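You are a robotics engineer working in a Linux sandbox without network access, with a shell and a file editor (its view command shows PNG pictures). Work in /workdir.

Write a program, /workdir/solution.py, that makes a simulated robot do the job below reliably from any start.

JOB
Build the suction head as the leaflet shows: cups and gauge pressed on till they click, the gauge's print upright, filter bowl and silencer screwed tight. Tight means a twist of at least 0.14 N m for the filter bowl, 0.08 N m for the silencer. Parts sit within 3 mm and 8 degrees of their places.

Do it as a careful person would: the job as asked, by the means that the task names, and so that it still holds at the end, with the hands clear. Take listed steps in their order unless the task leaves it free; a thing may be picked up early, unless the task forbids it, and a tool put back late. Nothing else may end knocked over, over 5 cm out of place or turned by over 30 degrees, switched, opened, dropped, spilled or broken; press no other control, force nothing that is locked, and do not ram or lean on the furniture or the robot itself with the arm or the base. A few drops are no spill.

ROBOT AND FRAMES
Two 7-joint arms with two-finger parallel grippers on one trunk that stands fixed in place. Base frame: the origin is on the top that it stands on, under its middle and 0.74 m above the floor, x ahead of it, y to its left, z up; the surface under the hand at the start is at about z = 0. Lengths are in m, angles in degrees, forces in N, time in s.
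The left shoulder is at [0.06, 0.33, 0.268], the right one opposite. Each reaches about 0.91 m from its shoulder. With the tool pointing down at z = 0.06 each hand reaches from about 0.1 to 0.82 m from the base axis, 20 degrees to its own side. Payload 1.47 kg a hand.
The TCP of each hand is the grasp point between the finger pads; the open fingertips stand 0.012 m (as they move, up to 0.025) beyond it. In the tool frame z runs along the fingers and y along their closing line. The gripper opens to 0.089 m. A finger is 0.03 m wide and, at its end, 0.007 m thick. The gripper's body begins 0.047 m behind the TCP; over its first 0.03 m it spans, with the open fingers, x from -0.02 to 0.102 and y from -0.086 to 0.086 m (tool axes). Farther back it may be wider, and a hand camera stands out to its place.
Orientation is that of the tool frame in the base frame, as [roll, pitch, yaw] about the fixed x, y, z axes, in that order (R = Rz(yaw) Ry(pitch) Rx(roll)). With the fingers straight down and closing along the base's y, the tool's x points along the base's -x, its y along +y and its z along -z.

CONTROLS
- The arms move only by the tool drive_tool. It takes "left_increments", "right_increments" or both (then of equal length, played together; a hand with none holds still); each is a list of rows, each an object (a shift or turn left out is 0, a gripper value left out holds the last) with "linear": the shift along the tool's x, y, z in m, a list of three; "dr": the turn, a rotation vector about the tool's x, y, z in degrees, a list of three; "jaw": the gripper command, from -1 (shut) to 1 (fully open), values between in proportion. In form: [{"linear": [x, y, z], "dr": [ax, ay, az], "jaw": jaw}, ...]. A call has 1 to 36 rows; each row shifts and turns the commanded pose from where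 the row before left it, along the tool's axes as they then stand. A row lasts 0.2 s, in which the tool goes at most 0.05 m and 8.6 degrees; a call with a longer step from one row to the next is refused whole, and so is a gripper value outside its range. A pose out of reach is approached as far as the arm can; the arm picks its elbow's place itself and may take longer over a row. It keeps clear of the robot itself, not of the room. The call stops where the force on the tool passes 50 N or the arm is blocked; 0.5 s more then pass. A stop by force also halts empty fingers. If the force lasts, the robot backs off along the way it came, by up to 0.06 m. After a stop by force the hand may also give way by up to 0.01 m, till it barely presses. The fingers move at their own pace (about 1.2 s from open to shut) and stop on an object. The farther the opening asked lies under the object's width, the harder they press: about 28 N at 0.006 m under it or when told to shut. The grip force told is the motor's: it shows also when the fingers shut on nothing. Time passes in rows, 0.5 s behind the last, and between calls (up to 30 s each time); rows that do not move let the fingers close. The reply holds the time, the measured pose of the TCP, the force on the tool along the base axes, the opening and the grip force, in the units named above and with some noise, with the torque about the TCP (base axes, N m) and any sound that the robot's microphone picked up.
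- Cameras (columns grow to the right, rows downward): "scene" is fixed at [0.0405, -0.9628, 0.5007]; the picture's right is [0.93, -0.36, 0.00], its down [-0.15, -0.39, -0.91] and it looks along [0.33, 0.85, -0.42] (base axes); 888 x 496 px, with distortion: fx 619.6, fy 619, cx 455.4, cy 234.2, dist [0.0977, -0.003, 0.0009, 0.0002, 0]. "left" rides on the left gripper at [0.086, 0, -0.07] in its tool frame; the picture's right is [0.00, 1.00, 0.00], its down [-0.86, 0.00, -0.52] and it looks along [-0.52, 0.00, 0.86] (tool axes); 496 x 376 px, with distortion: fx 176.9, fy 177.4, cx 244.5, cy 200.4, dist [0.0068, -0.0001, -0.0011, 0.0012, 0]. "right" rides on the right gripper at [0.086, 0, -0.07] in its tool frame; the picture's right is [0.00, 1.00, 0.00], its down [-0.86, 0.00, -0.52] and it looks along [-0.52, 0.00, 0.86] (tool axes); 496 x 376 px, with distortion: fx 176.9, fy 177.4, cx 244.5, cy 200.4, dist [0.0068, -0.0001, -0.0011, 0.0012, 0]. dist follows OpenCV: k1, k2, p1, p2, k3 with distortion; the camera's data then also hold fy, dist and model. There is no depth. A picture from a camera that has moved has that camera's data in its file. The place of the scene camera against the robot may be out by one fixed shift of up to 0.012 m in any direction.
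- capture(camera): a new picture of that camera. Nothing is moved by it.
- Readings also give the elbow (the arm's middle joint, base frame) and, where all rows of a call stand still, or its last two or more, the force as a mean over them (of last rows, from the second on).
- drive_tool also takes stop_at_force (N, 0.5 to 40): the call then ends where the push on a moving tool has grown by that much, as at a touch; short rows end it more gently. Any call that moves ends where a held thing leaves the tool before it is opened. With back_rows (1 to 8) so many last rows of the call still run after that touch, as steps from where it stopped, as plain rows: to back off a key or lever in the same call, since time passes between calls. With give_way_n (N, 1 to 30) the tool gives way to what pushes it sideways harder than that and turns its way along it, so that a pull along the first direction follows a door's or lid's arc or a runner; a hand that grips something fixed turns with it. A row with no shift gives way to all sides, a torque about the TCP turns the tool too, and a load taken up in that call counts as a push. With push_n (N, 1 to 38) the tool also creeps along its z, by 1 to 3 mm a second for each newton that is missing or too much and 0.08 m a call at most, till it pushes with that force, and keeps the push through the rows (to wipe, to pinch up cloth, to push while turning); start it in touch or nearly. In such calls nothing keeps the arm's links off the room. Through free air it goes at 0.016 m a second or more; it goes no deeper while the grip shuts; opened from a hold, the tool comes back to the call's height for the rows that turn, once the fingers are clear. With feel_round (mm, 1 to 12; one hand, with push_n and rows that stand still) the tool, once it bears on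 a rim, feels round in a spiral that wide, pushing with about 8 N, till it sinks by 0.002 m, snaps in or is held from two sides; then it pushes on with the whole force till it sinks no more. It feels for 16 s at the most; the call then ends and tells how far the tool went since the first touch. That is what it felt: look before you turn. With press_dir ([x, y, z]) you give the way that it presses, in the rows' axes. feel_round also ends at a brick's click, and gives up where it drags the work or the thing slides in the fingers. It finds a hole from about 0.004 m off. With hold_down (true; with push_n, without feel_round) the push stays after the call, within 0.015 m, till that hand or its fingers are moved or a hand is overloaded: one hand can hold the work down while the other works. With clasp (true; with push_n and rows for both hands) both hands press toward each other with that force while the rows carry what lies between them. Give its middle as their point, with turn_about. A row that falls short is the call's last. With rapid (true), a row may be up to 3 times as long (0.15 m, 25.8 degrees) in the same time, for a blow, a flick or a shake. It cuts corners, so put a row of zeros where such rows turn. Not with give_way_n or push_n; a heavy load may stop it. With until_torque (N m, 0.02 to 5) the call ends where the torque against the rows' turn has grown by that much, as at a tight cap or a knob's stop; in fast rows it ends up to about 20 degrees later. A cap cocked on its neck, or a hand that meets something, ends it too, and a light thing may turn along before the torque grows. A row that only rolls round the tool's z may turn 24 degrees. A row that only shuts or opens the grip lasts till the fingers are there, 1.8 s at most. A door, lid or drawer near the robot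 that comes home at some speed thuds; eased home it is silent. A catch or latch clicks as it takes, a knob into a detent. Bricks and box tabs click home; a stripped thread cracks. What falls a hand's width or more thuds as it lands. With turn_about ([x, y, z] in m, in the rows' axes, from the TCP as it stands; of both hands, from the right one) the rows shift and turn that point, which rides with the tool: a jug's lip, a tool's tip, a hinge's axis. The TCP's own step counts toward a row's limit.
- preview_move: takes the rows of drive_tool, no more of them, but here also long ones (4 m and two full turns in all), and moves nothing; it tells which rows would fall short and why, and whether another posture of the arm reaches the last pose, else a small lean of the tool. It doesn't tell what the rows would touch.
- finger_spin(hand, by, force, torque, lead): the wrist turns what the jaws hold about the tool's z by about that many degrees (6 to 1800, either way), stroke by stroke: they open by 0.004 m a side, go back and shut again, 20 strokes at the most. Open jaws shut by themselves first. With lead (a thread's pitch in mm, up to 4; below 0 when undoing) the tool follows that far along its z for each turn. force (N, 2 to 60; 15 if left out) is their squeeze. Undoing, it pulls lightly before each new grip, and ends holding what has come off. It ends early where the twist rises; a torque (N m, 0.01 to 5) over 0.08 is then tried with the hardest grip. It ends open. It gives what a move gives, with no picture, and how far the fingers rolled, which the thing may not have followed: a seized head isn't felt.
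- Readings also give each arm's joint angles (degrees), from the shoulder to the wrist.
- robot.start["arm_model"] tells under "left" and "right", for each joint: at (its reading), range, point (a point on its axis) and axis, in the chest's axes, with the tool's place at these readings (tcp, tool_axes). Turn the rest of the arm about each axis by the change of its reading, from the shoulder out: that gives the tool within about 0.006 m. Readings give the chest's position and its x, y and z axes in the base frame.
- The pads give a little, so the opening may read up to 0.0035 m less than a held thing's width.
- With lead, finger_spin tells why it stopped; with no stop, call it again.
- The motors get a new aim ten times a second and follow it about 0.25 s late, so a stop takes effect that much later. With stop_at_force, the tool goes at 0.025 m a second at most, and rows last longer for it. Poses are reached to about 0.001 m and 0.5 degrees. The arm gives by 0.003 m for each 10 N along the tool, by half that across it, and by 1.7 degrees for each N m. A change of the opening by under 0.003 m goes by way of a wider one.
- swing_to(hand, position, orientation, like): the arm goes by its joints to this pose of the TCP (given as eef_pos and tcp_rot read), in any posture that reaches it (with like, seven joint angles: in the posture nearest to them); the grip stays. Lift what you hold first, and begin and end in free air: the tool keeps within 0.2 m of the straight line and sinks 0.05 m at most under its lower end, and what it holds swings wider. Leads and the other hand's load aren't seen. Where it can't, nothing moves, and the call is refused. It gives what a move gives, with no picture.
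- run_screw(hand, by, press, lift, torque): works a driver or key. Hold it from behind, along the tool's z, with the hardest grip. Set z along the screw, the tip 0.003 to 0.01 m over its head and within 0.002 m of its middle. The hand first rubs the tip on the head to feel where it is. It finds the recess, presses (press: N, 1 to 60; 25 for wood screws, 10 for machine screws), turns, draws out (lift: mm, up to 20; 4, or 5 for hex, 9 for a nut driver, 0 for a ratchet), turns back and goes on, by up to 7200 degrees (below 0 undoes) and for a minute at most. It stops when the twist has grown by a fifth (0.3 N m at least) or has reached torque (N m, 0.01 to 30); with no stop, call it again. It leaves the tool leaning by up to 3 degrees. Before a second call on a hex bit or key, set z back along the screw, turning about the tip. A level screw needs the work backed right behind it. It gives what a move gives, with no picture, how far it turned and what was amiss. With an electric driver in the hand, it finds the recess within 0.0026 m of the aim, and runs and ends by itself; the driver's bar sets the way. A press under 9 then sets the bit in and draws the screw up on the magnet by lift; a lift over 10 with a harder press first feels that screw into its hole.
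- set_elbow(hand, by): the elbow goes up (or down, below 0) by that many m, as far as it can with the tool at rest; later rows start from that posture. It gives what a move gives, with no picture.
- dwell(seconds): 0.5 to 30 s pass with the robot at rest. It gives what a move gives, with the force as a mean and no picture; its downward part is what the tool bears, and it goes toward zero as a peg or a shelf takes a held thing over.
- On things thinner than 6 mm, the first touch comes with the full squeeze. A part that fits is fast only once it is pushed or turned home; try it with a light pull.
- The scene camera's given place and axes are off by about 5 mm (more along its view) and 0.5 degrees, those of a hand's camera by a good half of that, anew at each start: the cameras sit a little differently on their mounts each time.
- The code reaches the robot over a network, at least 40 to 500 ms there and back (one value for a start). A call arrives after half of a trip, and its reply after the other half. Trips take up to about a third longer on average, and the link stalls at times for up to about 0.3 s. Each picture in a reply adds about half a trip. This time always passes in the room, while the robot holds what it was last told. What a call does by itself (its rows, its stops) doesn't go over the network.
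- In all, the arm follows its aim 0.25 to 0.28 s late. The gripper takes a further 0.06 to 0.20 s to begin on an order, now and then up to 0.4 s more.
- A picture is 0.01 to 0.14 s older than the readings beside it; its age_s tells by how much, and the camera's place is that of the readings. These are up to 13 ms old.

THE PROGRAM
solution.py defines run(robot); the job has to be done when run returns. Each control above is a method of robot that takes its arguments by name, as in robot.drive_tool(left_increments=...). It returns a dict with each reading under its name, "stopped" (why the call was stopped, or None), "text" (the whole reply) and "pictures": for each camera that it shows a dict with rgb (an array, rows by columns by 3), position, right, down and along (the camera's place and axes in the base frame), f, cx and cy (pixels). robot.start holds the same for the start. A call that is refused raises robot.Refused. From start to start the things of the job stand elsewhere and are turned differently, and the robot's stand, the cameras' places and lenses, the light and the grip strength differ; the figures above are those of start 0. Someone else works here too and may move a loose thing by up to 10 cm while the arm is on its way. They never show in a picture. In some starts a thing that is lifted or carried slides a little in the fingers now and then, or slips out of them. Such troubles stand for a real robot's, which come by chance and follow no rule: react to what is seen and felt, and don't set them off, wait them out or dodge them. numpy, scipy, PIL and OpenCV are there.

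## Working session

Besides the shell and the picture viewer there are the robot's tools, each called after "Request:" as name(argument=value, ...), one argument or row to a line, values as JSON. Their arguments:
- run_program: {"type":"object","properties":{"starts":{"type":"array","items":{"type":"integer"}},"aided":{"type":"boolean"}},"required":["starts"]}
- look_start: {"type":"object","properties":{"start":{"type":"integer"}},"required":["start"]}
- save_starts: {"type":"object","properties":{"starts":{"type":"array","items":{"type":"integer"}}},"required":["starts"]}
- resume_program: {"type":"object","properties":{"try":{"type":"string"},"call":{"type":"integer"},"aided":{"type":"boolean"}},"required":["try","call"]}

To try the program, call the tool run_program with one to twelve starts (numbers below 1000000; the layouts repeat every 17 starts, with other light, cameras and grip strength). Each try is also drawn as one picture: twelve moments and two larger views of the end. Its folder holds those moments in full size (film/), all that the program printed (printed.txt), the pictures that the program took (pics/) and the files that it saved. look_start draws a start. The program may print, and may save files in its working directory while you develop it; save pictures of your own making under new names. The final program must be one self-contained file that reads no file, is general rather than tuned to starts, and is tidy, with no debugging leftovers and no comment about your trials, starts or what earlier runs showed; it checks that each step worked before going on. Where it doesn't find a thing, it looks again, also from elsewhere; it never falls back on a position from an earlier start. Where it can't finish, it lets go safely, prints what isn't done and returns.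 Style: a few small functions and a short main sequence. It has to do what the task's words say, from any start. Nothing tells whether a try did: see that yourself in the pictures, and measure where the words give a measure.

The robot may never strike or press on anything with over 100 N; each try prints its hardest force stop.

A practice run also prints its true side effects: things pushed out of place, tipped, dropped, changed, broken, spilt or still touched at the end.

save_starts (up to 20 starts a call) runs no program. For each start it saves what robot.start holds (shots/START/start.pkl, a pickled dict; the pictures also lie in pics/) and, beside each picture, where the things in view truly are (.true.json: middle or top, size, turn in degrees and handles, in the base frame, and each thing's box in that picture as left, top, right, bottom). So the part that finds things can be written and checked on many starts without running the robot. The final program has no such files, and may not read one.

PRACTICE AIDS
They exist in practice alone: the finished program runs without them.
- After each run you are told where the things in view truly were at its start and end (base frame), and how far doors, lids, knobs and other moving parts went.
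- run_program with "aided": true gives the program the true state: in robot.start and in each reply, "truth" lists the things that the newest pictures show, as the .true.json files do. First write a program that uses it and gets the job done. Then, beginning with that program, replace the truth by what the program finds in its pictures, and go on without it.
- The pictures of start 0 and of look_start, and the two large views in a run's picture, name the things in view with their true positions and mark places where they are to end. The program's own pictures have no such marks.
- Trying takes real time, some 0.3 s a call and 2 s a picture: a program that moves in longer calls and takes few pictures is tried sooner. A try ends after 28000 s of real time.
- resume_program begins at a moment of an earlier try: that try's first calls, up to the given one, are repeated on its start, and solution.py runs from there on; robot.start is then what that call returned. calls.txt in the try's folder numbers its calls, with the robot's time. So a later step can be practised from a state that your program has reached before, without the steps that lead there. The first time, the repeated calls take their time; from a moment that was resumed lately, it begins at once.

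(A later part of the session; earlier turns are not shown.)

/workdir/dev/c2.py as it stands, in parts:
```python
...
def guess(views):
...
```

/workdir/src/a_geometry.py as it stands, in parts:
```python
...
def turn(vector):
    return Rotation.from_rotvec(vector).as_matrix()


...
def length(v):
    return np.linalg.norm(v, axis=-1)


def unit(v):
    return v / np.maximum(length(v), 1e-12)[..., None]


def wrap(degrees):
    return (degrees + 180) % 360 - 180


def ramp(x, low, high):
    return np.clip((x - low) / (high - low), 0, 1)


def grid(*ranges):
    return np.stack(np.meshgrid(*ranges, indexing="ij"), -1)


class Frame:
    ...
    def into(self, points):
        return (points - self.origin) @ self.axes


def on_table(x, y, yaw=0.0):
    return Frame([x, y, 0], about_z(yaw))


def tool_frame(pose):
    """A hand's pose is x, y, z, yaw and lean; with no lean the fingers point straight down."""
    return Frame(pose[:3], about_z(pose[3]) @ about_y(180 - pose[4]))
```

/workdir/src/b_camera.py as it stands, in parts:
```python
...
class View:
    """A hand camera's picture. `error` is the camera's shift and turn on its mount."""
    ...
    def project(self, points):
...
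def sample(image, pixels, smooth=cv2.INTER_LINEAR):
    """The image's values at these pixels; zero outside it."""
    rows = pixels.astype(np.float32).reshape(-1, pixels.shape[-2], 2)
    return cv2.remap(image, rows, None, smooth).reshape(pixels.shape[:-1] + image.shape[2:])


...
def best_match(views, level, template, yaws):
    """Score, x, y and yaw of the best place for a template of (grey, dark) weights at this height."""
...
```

```bash
cd /workdir/src && cat > c_outline.py <<'E'
# ---------------------------------------------------------------- fitting outlines to pictures

def hidden(profile, points, eye):
    """Which points a solid of revolution hides from the eye; all in the solid's frame."""
    ray = points[:, None] + unit(eye - points)[:, None] * np.arange(0.0005, 0.06, 0.001)[:, None]
    radius = np.interp(ray[..., 2], profile[:, 1], profile[:, 0], 0, 0)
    return (length(ray[..., :2]) < radius - 5e-5).any(1)


def ring(radius, height, angles):
    return np.stack(np.broadcast_arrays(radius * np.cos(angles), radius * np.sin(angles), height), -1)


def line(a, b, count):
    return a + (b - a) * np.arange(0.5, count)[:, None] / count, np.tile(unit(b - a), (count, 1))


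def outline(profile, eye):
    """Points and tangents of the rims and flanks that the eye sees of a solid of revolution."""
    angles = np.arange(24) * np.pi / 12
    pieces = [(ring(r, z, angles), ring(1, 0, angles + np.pi / 2)) for r, z in profile]
    for (r0, z0), (r1, z1) in zip(profile, profile[1:]):
        graze = (r0 + (r1 - r0) * (eye[2] - z0) / max(z1 - z0, 1e-6)) / length(eye[:2])
        if z1 - z0 > 0.003 and abs(graze) < 1:
            for angle in np.arctan2(eye[1], eye[0]) + np.arccos(graze) * np.array([-1, 1]):
                pieces.append(line(ring(r0, z0, angle), ring(r1, z1, angle), int((z1 - z0) / 0.003) + 1))
    points, tangents = map(np.vstack, zip(*pieces))
    seen = ~hidden(profile, points, eye)
    return points[seen], tangents[seen]


def nearest_edges(view, points, tangents, reach):
    """For each outline point: the edge within `reach` pixels across it, that direction, and the edge's weight."""
    pixels = view.project(points)
    across = unit(view.project(points + tangents * 1e-4) - pixels)[:, ::-1] * [1, -1]
    steps = np.arange(-reach - 1, reach + 1.01, 0.25)
    strip = sample(view.rgb, pixels[:, None] + across[:, None] * steps[:, None], cv2.INTER_CUBIC)
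    slope = cv2.GaussianBlur(length(strip[:, 4:] - strip[:, :-4]), (5, 1), 1)
    before, peak, after, steps = slope[:, :-2], slope[:, 1:-1], slope[:, 2:], steps[3:-3]
    worth = peak * (peak >= np.maximum(before, after)) * np.exp(-0.5 * (steps / reach) ** 2)
    best = np.arange(len(pixels)), worth.argmax(1)
    shift = steps[best[1]] + 0.125 * (before - after)[best] / np.minimum((before - 2 * peak + after)[best], -1e-6)
    inside = ((pixels > 4) & (pixels < np.array(view.rgb.shape[1::-1]) - 5)).all(1)
    weight = ramp(peak[best] / np.sqrt(strip.mean((1, 2)) + 10), 0.4, 1.8) * inside * (worth[best] > 0)
    return pixels + across * np.clip(shift, -reach, reach)[:, None], across, weight


def fit_outline(views, shape, place, values, reaches, slack=np.inf):
    """Adjust `values` until the outline `shape(eye)`, put in the frame `place(values)`, lies on the pictures' edges.

    `slack` tells how far each value may be expected to stray. Also returns the share of the outline that is found.
    """
    first = values = np.array(values, float)
    for reach in reaches:
        frame, matches = place(values), []
        for view in views:
            points, tangents = shape(frame.into(view.eye))
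            matches.append((view, points, *nearest_edges(view, frame.out(points), tangents @ frame.axes.T, reach)))

        def gaps(trial):
            moved = place(trial)
            return np.concatenate([((view.project(moved.out(points)) - edges) * across).sum(1)
                                   for view, points, edges, across, _ in matches])

        weights = np.concatenate([match[-1] for match in matches])
        values = least_squares(lambda trial: np.append(gaps(trial) * weights, (trial - first) / slack), values,
                               loss="cauchy", f_scale=reach / 4, x_scale="jac", max_nfev=5).x
    return values, np.mean(np.sqrt(weights) * np.exp(-gaps(values) ** 2))


E
cat > d_plate.py <<'E'
def stem(top):
    return [(5.8, 34.5), (5.8, top - 10), (3.6, top - 10), (3.6, top)]


STUDS = [((u, v), stem(81 if u != -55 else 67)) for u in (-122, -55, 12) for v in (35, -35)] + [
    ((70, -35), [(4.8, 34.5), (4.8, 44.7)]), ((128, -32), [(4.6, 34.5), (4.6, 43.8)]),
    ((82, 28), [(16.8, 34.5), (16.8, 43), (5, 43), (5, 53)])]


def plate_outline(eye):
    corners = PLATE * [[1, 1, 1], [-1, 1, 1], [-1, -1, 1], [1, -1, 1]]
    pieces = [line(a, b, 40) for a, b in zip(corners, np.roll(corners, 1, 0))]
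    for spot, profile in STUDS:
        foot = np.append(spot, 0) * MM
        points, tangents = outline(np.array(profile) * MM, eye - foot)
        pieces.append((points + foot, tangents))
    return map(np.vstack, zip(*pieces))


def calibrate(arms, views, guess):
    """Fit the plate's place and the mounting of both hand cameras to pictures of the bare plate."""
    def place(values):
        for arm, error in zip(arms, values[3:].reshape(2, 6)):
            arm.camera_error[:] = error
        return on_table(*values[:3])

    slack = [0.1, 0.1, 30] + 2 * ([0.004] * 3 + [0.01] * 3)
    values, found = fit_outline(views, plate_outline, place, [*guess, *np.zeros(12)], (8, 6, 4, 3, 2, 1.5, 1.25), slack)
    print("calibrated", values[:3].round(4), (values[3:] * 1000).round(1), round(found, 2))
    return place(values)


E
cat > e_arm.py <<'E'
# ---------------------------------------------------------------- the arms

OPEN = 0.089
CARRY = 0.175                                   # height of the hand on its ways
BASE_BERTH = 0.22                               # ways keep this far from the arm's own base


class Arm:
    def __init__(self, robot, side):
        self.robot, self.side, self.reply = robot, side, robot.start
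        model = robot.start["arm_model"][side]
        self.shoulder = np.array(model["point"][0][:2])
        self.wrist_sense = np.sign(model["axis"][6][2] * -model["tool_axes"][2][2])
        self.camera_error, self.parked, self.other = np.zeros(6), False, None

    def read(self, name):
        return np.array(self.reply[f"{self.side}_{name}"])

    def frame(self):
        return Frame(self.read("eef_pos"), Rotation.from_euler("xyz", self.read("tcp_rot"), degrees=True).as_matrix())

    def bearing(self, points):
        away = points[..., :2] - self.shoulder
        return np.degrees(np.arctan2(away[..., 1], away[..., 0]))

    def twist(self, pose):
        """The yaw against the bearing from the shoulder; the wrist can turn it from about 0 to 360."""
        return pose[3] - self.bearing(pose)

    def pose(self):
        tool = self.frame()
        yaw, lean = np.degrees(np.arctan2([-tool.axes[0, 1], -tool.axes[2, 0]], [tool.axes[1, 1], -tool.axes[2, 2]]))
        wound = self.bearing(tool.origin) + 180 + self.wrist_sense * self.read("joint angles")[6]
        return np.array([*tool.origin, wound + wrap(yaw - wound), lean])

    def rows(self, poses, step=0.048, swing=8.4):
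        rows, here = [], self.frame()
        for there in map(tool_frame, poses):
            shift, spin = here.into(there.origin), Rotation.from_matrix(here.axes.T @ there.axes).as_rotvec()
            count = int(max(length(shift) / step, np.degrees(length(spin)) / swing)) + 1
            rows += [{"linear": (shift / count @ turn(spin * k / count)).tolist(), "dr": np.degrees(spin / count).tolist()}
                     for k in range(count)]
            here = there
        return rows

    def drive(self, rows, **options):
        for k in range(0, len(rows), 36):
            self.reply = self.robot.drive_tool(**{f"{self.side}_increments": rows[k:k + 36]}, **options)
            if self.reply["stopped"]:
                break

    def reaches(self, poses):
        rows = self.rows(poses, 9, 999)
        try:
            return "every row is in reach" in self.robot.preview_move(**{f"{self.side}_increments": rows})["text"]
        except self.robot.Refused:
            return False

    def move(self, *poses, **options):
        self.drive(self.rows(poses), **options)

    def grip(self, opening):
        self.drive([{"jaw": float(min(2 * opening / OPEN - 1, 1))}])

    def look(self):
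        return View(self.robot.capture(camera=self.side)["pictures"][self.side], self.camera_error)


def hand_points(opening):
    """Points on the fingers, the gripper's body and the camera, in the tool frame."""
    tip = np.sqrt(0.055 ** 2 - (opening / 2 - 0.009) ** 2) - 0.030
    fingers = grid(np.linspace(-0.015, 0.015, 7), np.linspace(0, 1, 4), np.arange(0, 0.071, 0.005)).reshape(-1, 3)
    thickness = np.interp(fingers[:, 2], [0, 0.025, 0.04, 0.055], [0.007, 0.012, 0.02, 0.04])
    fingers = np.column_stack([fingers[:, 0], opening / 2 + fingers[:, 1] * thickness, tip - fingers[:, 2]])
    blocks = [grid(np.linspace(*x, 8), np.linspace(-y, y, 10), z).reshape(-1, 3) for x, y, z in (
        ((-0.02, 0.02), 0.06, [-0.047]), ((0.02, 0.102), 0.04, [-0.047]),
        ((-0.04, 0.11), 0.05, [-0.077, -0.12]), ((-0.05, 0.05), 0.05, [-0.17, -0.25]))]
    return np.vstack([fingers, fingers * [1, -1, 1], *blocks])


def route(arm, table, goal):
    """Poses that lead up, round the front of the arm's base, over what is in the way and down to the goal."""
    start, hand = arm.pose(), hand_points(OPEN)
    twists = arm.twist(start), arm.twist(goal)
    count = min(int(max(length(goal[:2] - start[:2]) / 0.04, abs(np.diff(twists)[0]) / 7, abs(goal[3] - start[3]) / 7)) + 2, 28)
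    way = np.linspace(start, goal, count)
    berth = BASE_BERTH ** 2 - (way[:, 1] - arm.shoulder[1]) ** 2
    way[:, 0] = np.maximum(way[:, 0], np.where(berth > 0, arm.shoulder[0] + np.sqrt(abs(berth)), -1))
    way[:, 3] = arm.bearing(way) + np.linspace(*twists, count)
    way = np.vstack([start, way, goal])
    way[:, 2] = np.maximum(way[:, 2], CARRY)
    for pose in way:
        while table.clearance(tool_frame(pose).out(hand)) < 0.015:
            pose[2] += 0.02
            if pose[2] > 0.4:
                return None
    return [*way, goal]


def travel(arm, table, goal, *then):
    """Go to the goal if the way there is free and in reach, and so are the poses `then`."""
    park(arm.other, table)
    return follow(arm, route(arm, table, goal), then)


def follow(arm, way, then=()):
    if way is None or not arm.reaches([*way, *then]):
        return False
    arm.parked = False
    arm.move(*way)
    return length(arm.pose()[:3] - way[-1][:3]) < 0.02


def park(arm, table):
    """Take the hand out to its own side, out of the other arm's way."""
    twist = np.clip(arm.twist(arm.pose()), 60, 300)
    for bearing in np.sign(arm.shoulder[1]) * np.array([75, 95, 55]):
        if not arm.parked:
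            spot = arm.shoulder + ring(0.27, 0, np.radians(bearing))[:2]
            arm.parked = follow(arm, route(arm, table, np.array([*spot, 0.3, bearing + twist, 0])))


E
cat > f_survey.py <<'E'
class Table:
    def __init__(self, plate, leaflet):
        self.plate, self.leaflet = plate, leaflet

    def clearance(self, points):
        u, v, z = self.plate.into(points).T
        gaps = [np.max([abs(u) - PLATE[0], abs(v) - PLATE[1], z - 0.11], 0)]
        u, v, z = self.leaflet.into(points).T
        face = z * np.cos(LEAFLET_SLOPE) - v * np.sin(LEAFLET_SLOPE)
        gaps += [np.max([abs(u) - LEAFLET_HALF_WIDTH, face, z - 0.27], 0), LEAFLET_DEPTH - v]
        return min(gap.min() for gap in gaps)


def effort(arm, poses):
    """Roughly the seconds that it takes the arm to get to these poses."""
    here = arm.pose()
    twists = poses[:, 3] - arm.bearing(poses)
    return np.maximum(length(poses[:, :2] - here[:2]) / 0.2, abs(twists - arm.twist(here)) / 35)


def in_sight(poses, spots):
    """For each pose of the hand, which spots of the table its camera sees well."""
    away = spots[None, :, :2] - poses[:, None, :2]
    ahead = ring(1, 0, np.radians(poses[:, 3]))[:, None, :2]
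    along, aside = (away * ahead).sum(2) + 0.086, (away * ahead[..., ::-1] * [-1, 1]).sum(2)
    height = poses[:, 2:3] + 0.07 - 0.04
    return (along > -0.22 * height) & (along < 0.78 * height) & (abs(aside) < 0.85 * height)


def sweep(arm, table, spots, height, twists=range(30, 331, 60)):
    """Yield pictures until all of these spots that the arm can look at have been in view."""
    poses = grid(np.arange(0.24, 0.66, 0.08), np.arange(-120, 121, 12), twists).reshape(-1, 3)
    places = ring(poses[:, 0], height, np.radians(poses[:, 1])) + [*arm.shoulder, 0]
    poses = np.column_stack([places, poses[:, 1] + poses[:, 2], np.zeros(len(poses))])
    poses = poses[(poses[:, 0] > 0.1) & (length(poses[:, :2]) > 0.2)]
    sight = in_sight(poses, spots)
    for _ in range(40):
        best = np.argmax(sight.sum(1) / (8 + effort(arm, poses)))
        if sight[best].sum() <= len(spots) // 100:
            return
        if table.clearance(tool_frame(poses[best]).out(hand_points(OPEN))) > 0.03 and travel(arm, table, poses[best]):
            sight[:, sight[best].copy()] = False
            yield arm.look()
        sight[(length(poses[:, :2] - poses[best, :2]) < 0.06) & (abs(wrap(poses[:, 3] - poses[best, 3])) < 30)] = False


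def look_at_plate(arm, table):
    seats = table.plate.out(np.array([[-0.05, 0, 0], [0, 0, 0], [0.05, 0, 0]]))
    away = seats[np.argmin(length(seats[:, :2] - arm.shoulder)), :2] - arm.shoulder
    spot = arm.shoulder + unit(away) * np.clip(length(away), 0.24, 0.62)
    twists = (35, 125, 215) if arm.twist(arm.pose()) < 180 else (325, 235, 145)
    return [arm.look() for twist in twists if travel(arm, table, np.array([*spot, CARRY, arm.bearing(spot) + twist, 0]))]


def table_spots(arm, table):
    spots = table.plate.out(grid(np.arange(-0.5, 0.51, 0.025), np.arange(-0.3, 0.27, 0.025), [0]).reshape(-1, 3))
    u, v, _ = table.leaflet.into(spots).T
    own, others = length(spots[:, :2] - arm.shoulder), length(spots[:, :2] - arm.other.shoulder)
    return spots[((abs(u) > LEAFLET_HALF_WIDTH) | (v < 0)) & (own <= others) & (own > 0.08) & (spots[:, 0] > 0.02)]


def run(robot):
    arms = left, right = Arm(robot, "left"), Arm(robot, "right")
    left.other, right.other = right, left
    views = [View(robot.start["pictures"][arm.side], arm.camera_error) for arm in arms]
    score, *guess = best_match(views, PLATE[2], plate_template, range(0, 360, 3))
    score, *foot = best_match(views, 0, leaflet_template, range(guess[2] - 12, guess[2] + 13, 2))
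    table = Table(on_table(*guess), on_table(*foot))
    close, wide = [], []
    for arm in arms:
        close += look_at_plate(arm, table)
        n = len(wide)
        wide += sweep(arm, table, table_spots(arm, table), 0.23)
        print(arm.side, len(close), len(wide) - n, arm.reply["clock"])
    table.plate = calibrate(arms, close, guess)
E
cat > ../dev/recorder.py <<'E'


_run = run


class _Recorder:
    def __init__(self, robot):
        self._robot, self.start, self.Refused, self.calls = robot, robot.start, robot.Refused, []

    def __getattr__(self, name):
        def call(**kw):
            try:
                reply = getattr(self._robot, name)(**kw)
            except self.Refused as e:
                self.calls.append((name, kw, {"refused": str(e)}))
                raise
            self.calls.append((name, kw, reply))
            return reply
        return call


def run(robot):
    import pickle
    rec = _Recorder(robot)
    try:
        _run(rec)
    finally:
        pickle.dump((robot.start, rec.calls), open("log.pkl", "wb"))
E
cd .. && cat src/[a-f]_*.py dev/recorder.py > solution.py && python -c "import solution"
```

```text
(no output)
```

Request:
run_program(
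  starts=[2,4,5,13],
  aided=true,
)

```text
start 2: the program ran to its end; ended at 93 s after 55 calls; force stops 0; side effects: none; picture: runs/007_start2/film.png
truly, at the start (base frame, m): long spacer sleeve middle [0.391, -0.082, 0.019], turned -94.0 degrees; long spacer sleeve middle [0.483, -0.022, 0.019], turned 153.0 degrees; short spacer sleeve middle [0.276, -0.046, 0.012], turned 51.0 degrees; short spacer sleeve middle [0.158, -0.018, 0.012], turned 9.0 degrees; long spacer sleeve middle [0.348, 0.045, 0.019], turned -10.0 degrees; long spacer sleeve middle [0.417, -0.01, 0.019], turned -43.0 degrees; large suction cup middle [0.154, -0.521, 0.015], turned 134.0 degrees; large suction cup middle [0.481, -0.638, 0.015], turned -153.0 degrees; large suction cup middle [0.228, -0.569, 0.015], turned 40.0 degrees; large suction cup middle [0.507, -0.395, 0.015], turned -29.0 degrees; small suction cup middle [0.28, -0.319, 0.015], turned -96.0 degrees; small suction cup middle [0.442, -0.754, 0.015], turned 112.0 degrees; filter bowl middle [0.457, -0.259, 0.026], turned 160.0 degrees; silencer middle [0.407, -0.448, 0.023], turned -116.0 degrees; vacuum gauge middle [0.208, -0.28, 0.015], turned 153.0 degrees; leaflet middle [0.664, -0.223, 0.133], turned -91.0 degrees
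truly, at the end (base frame, m): long spacer sleeve middle [0.391, -0.082, 0.019], turned -94.0 degrees; long spacer sleeve middle [0.483, -0.022, 0.019], turned 153.0 degrees; short spacer sleeve middle [0.276, -0.046, 0.012], turned 51.0 degrees; short spacer sleeve middle [0.158, -0.018, 0.012], turned 9.0 degrees; long spacer sleeve middle [0.348, 0.045, 0.019], turned -10.0 degrees; long spacer sleeve middle [0.417, -0.01, 0.019], turned -43.0 degrees; filter element middle [0.104, 0.033, 0.017], turned 24.0 degrees; large suction cup middle [0.154, -0.521, 0.015], turned 134.0 degrees; large suction cup middle [0.481, -0.638, 0.015], turned -153.0 degrees; large suction cup middle [0.228, -0.569, 0.015], turned 40.0 degrees; large suction cup middle [0.507, -0.395, 0.015], turned -29.0 degrees; small suction cup middle [0.28, -0.319, 0.015], turned -96.0 degrees; small suction cup middle [0.442, -0.754, 0.015], turned 112.0 degrees; filter bowl middle [0.457, -0.259, 0.026], turned 160.0 degrees; silencer middle [0.407, -0.448, 0.023], turned -116.0 degrees; vacuum gauge middle [0.208, -0.28, 0.015], turned 153.0 degrees
left 3 4 33.6
right 6 7 92.2
calibrated [ 3.700000e-01 -2.700000e-01  2.703147e+02] [ 1.1  0.9  4.4  0.9  3.8 -4.5 -0.5 -2.2 -2.3  0.2  2.3 -1.8] 0.77

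start 4: the program ran to its end; ended at 75 s after 55 calls; force stops 0; side effects: none; picture: runs/007_start4/film.png
truly, at the start (base frame, m): long spacer sleeve middle [0.07, 0.207, 0.019], turned 159.0 degrees; long spacer sleeve middle [0.183, 0.065, 0.019], turned 179.0 degrees; short spacer sleeve middle [0.163, 0.186, 0.012], turned -50.0 degrees; short spacer sleeve middle [0.058, 0.123, 0.012], turned -109.0 degrees; long spacer sleeve middle [0.288, 0.269, 0.019], turned 97.0 degrees; long spacer sleeve middle [0.427, 0.057, 0.019], turned -120.0 degrees; filter element middle [0.282, -0.188, 0.017], turned -128.0 degrees; large suction cup middle [0.732, -0.246, 0.015], turned 52.0 degrees; large suction cup middle [0.431, -0.337, 0.015], turned -112.0 degrees; large suction cup middle [0.45, -0.435, 0.015], turned 179.0 degrees; large suction cup middle [0.652, -0.408, 0.015], turned -17.0 degrees; small suction cup middle [0.5, -0.277, 0.015], turned 49.0 degrees; small suction cup middle [0.648, -0.163, 0.015], turned -32.0 degrees; filter bowl middle [0.214, 0.123, 0.026], turned 72.0 degrees; silencer middle [0.445, -0.025, 0.023], turned 26.0 degrees; vacuum gauge middle [0.558, -0.137, 0.015], turned -27.0 degrees
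truly, at the end (base frame, m): long spacer sleeve middle [0.07, 0.207, 0.019], turned 159.0 degrees; long spacer sleeve middle [0.183, 0.065, 0.019], turned 179.0 degrees; short spacer sleeve middle [0.163, 0.186, 0.012], turned -50.0 degrees; short spacer sleeve middle [0.058, 0.123, 0.012], turned -109.0 degrees; long spacer sleeve middle [0.288, 0.269, 0.019], turned 97.0 degrees; long spacer sleeve middle [0.427, 0.057, 0.019], turned -120.0 degrees; filter element middle [0.282, -0.188, 0.017], turned -128.0 degrees; large suction cup middle [0.732, -0.246, 0.015], turned 52.0 degrees; large suction cup middle [0.431, -0.337, 0.015], turned -112.0 degrees; large suction cup middle [0.45, -0.435, 0.015], turned 179.0 degrees; large suction cup middle [0.652, -0.408, 0.015], turned -17.0 degrees; small suction cup middle [0.5, -0.277, 0.015], turned 49.0 degrees; small suction cup middle [0.648, -0.163, 0.015], turned -32.0 degrees; filter bowl middle [0.214, 0.123, 0.026], turned 72.0 degrees; silencer middle [0.445, -0.025, 0.023], turned 26.0 degrees; vacuum gauge middle [0.558, -0.137, 0.015], turned -27.0 degrees
left 3 4 29.3
right 6 7 74.7
calibrated [ 3.816000e-01 -7.080000e-02  3.150279e+02] [-1.3 -4.1 -1.8  3.8 -0.6 -0.3 -0.3 -1.4 -0.8 -5.   1.6  1.5] 0.79

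start 5: the program ran to its end; ended at 97 s after 58 calls; force stops 0; side effects: none; picture: runs/007_start5/film.png
truly, at the start (base frame, m): long spacer sleeve middle [0.43, 0.177, 0.019], turned 69.0 degrees; long spacer sleeve middle [0.349, 0.344, 0.019], turned -37.0 degrees; short spacer sleeve middle [0.275, 0.278, 0.012], turned -148.0 degrees; short spacer sleeve middle [0.153, 0.092, 0.012], turned 50.0 degrees; long spacer sleeve middle [0.219, 0.269, 0.019], turned -88.0 degrees; long spacer sleeve middle [0.358, 0.221, 0.019], turned -26.0 degrees; filter element middle [0.122, 0.214, 0.017], turned -5.0 degrees; large suction cup middle [0.072, 0.114, 0.015], turned -31.0 degrees; large suction cup middle [0.103, -0.144, 0.015], turned 82.0 degrees; large suction cup middle [0.385, 0.09, 0.015], turned 104.0 degrees; large suction cup middle [0.269, -0.285, 0.015], turned 99.0 degrees; small suction cup middle [0.242, -0.128, 0.015], turned -27.0 degrees; small suction cup middle [0.396, -0.021, 0.015], turned -93.0 degrees; filter bowl middle [0.105, 0.42, 0.026], turned -142.0 degrees; silencer middle [0.152, -0.192, 0.023], turned 73.0 degrees; vacuum gauge middle [0.443, -0.236, 0.015], turned -89.0 degrees
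truly, at the end (base frame, m): long spacer sleeve middle [0.43, 0.177, 0.019], turned 69.0 degrees; long spacer sleeve middle [0.349, 0.344, 0.019], turned -37.0 degrees; short spacer sleeve middle [0.275, 0.278, 0.012], turned -148.0 degrees; short spacer sleeve middle [0.153, 0.092, 0.012], turned 50.0 degrees; long spacer sleeve middle [0.219, 0.269, 0.019], turned -88.0 degrees; long spacer sleeve middle [0.358, 0.221, 0.019], turned -26.0 degrees; filter element middle [0.122, 0.214, 0.017], turned -5.0 degrees; large suction cup middle [0.072, 0.114, 0.015], turned -31.0 degrees; large suction cup middle [0.103, -0.144, 0.015], turned 82.0 degrees; large suction cup middle [0.385, 0.09, 0.015], turned 104.0 degrees; large suction cup middle [0.269, -0.285, 0.015], turned 99.0 degrees; small suction cup middle [0.242, -0.128, 0.015], turned -27.0 degrees; small suction cup middle [0.396, -0.021, 0.015], turned -93.0 degrees; filter bowl middle [0.105, 0.42, 0.026], turned -142.0 degrees; silencer middle [0.152, -0.192, 0.023], turned 73.0 degrees; vacuum gauge middle [0.443, -0.236, 0.015], turned -89.0 degrees
left 3 7 52.4
right 6 5 96.3
calibrated [2.699000e-01 7.990000e-02 2.704732e+02] [-3.5 -2.4 -3.  -4.4  8.8 -6.5  1.3 -1.   1.7 -5.5  2.3 -5.1] 0.78

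start 13: the program ran to its end; ended at 107 s after 58 calls; force stops 0; side effects: none; picture: runs/007_start13/film.png
truly, at the start (base frame, m): long spacer sleeve middle [0.321, 0.526, 0.019], turned 43.0 degrees; long spacer sleeve middle [0.347, 0.265, 0.019], turned -81.0 degrees; short spacer sleeve middle [0.41, 0.39, 0.012], turned -167.0 degrees; short spacer sleeve middle [0.213, 0.404, 0.012], turned 146.0 degrees; long spacer sleeve middle [0.224, 0.139, 0.019], turned -14.0 degrees; filter element middle [0.418, 0.044, 0.017], turned -56.0 degrees; large suction cup middle [0.299, -0.231, 0.015], turned 70.0 degrees; large suction cup middle [0.356, -0.1, 0.015], turned -147.0 degrees; large suction cup middle [0.053, -0.085, 0.015], turned -170.0 degrees; large suction cup middle [0.465, -0.284, 0.015], turned -8.0 degrees; small suction cup middle [0.191, 0.078, 0.015], turned -103.0 degrees; small suction cup middle [0.432, -0.38, 0.015], turned 92.0 degrees; filter bowl middle [0.281, 0.376, 0.026], turned -13.0 degrees; silencer middle [0.277, -0.132, 0.023], turned 1.0 degrees; vacuum gauge middle [0.402, -0.219, 0.015], turned -15.0 degrees; leaflet middle [0.566, 0.071, 0.133], turned -92.0 degrees
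truly, at the end (base frame, m): long spacer sleeve middle [0.321, 0.526, 0.019], turned 43.0 degrees; long spacer sleeve middle [0.347, 0.265, 0.019], turned -81.0 degrees; short spacer sleeve middle [0.41, 0.39, 0.012], turned -167.0 degrees; short spacer sleeve middle [0.213, 0.404, 0.012], turned 146.0 degrees; long spacer sleeve middle [0.224, 0.139, 0.019], turned -14.0 degrees; filter element middle [0.418, 0.044, 0.017], turned -56.0 degrees; large suction cup middle [0.299, -0.231, 0.015], turned 70.0 degrees; large suction cup middle [0.356, -0.1, 0.015], turned -147.0 degrees; large suction cup middle [0.053, -0.085, 0.015], turned -170.0 degrees; large suction cup middle [0.465, -0.284, 0.015], turned -8.0 degrees; small suction cup middle [0.191, 0.078, 0.015], turned -103.0 degrees; small suction cup middle [0.432, -0.38, 0.015], turned 92.0 degrees; filter bowl middle [0.281, 0.376, 0.026], turned -13.0 degrees; silencer middle [0.277, -0.132, 0.023], turned 1.0 degrees; vacuum gauge middle [0.402, -0.219, 0.015], turned -15.0 degrees; leaflet middle [0.566, 0.071, 0.133], turned -92.0 degrees
left 3 7 54.7
right 6 5 106.6
calibrated [3.199000e-01 8.030000e-02 2.700251e+02] [-2.4 -0.2  1.9 -3.1  2.3 -7.4 -1.8 -1.3 -1.4 -0.9  2.4 -3.6] 0.76
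```

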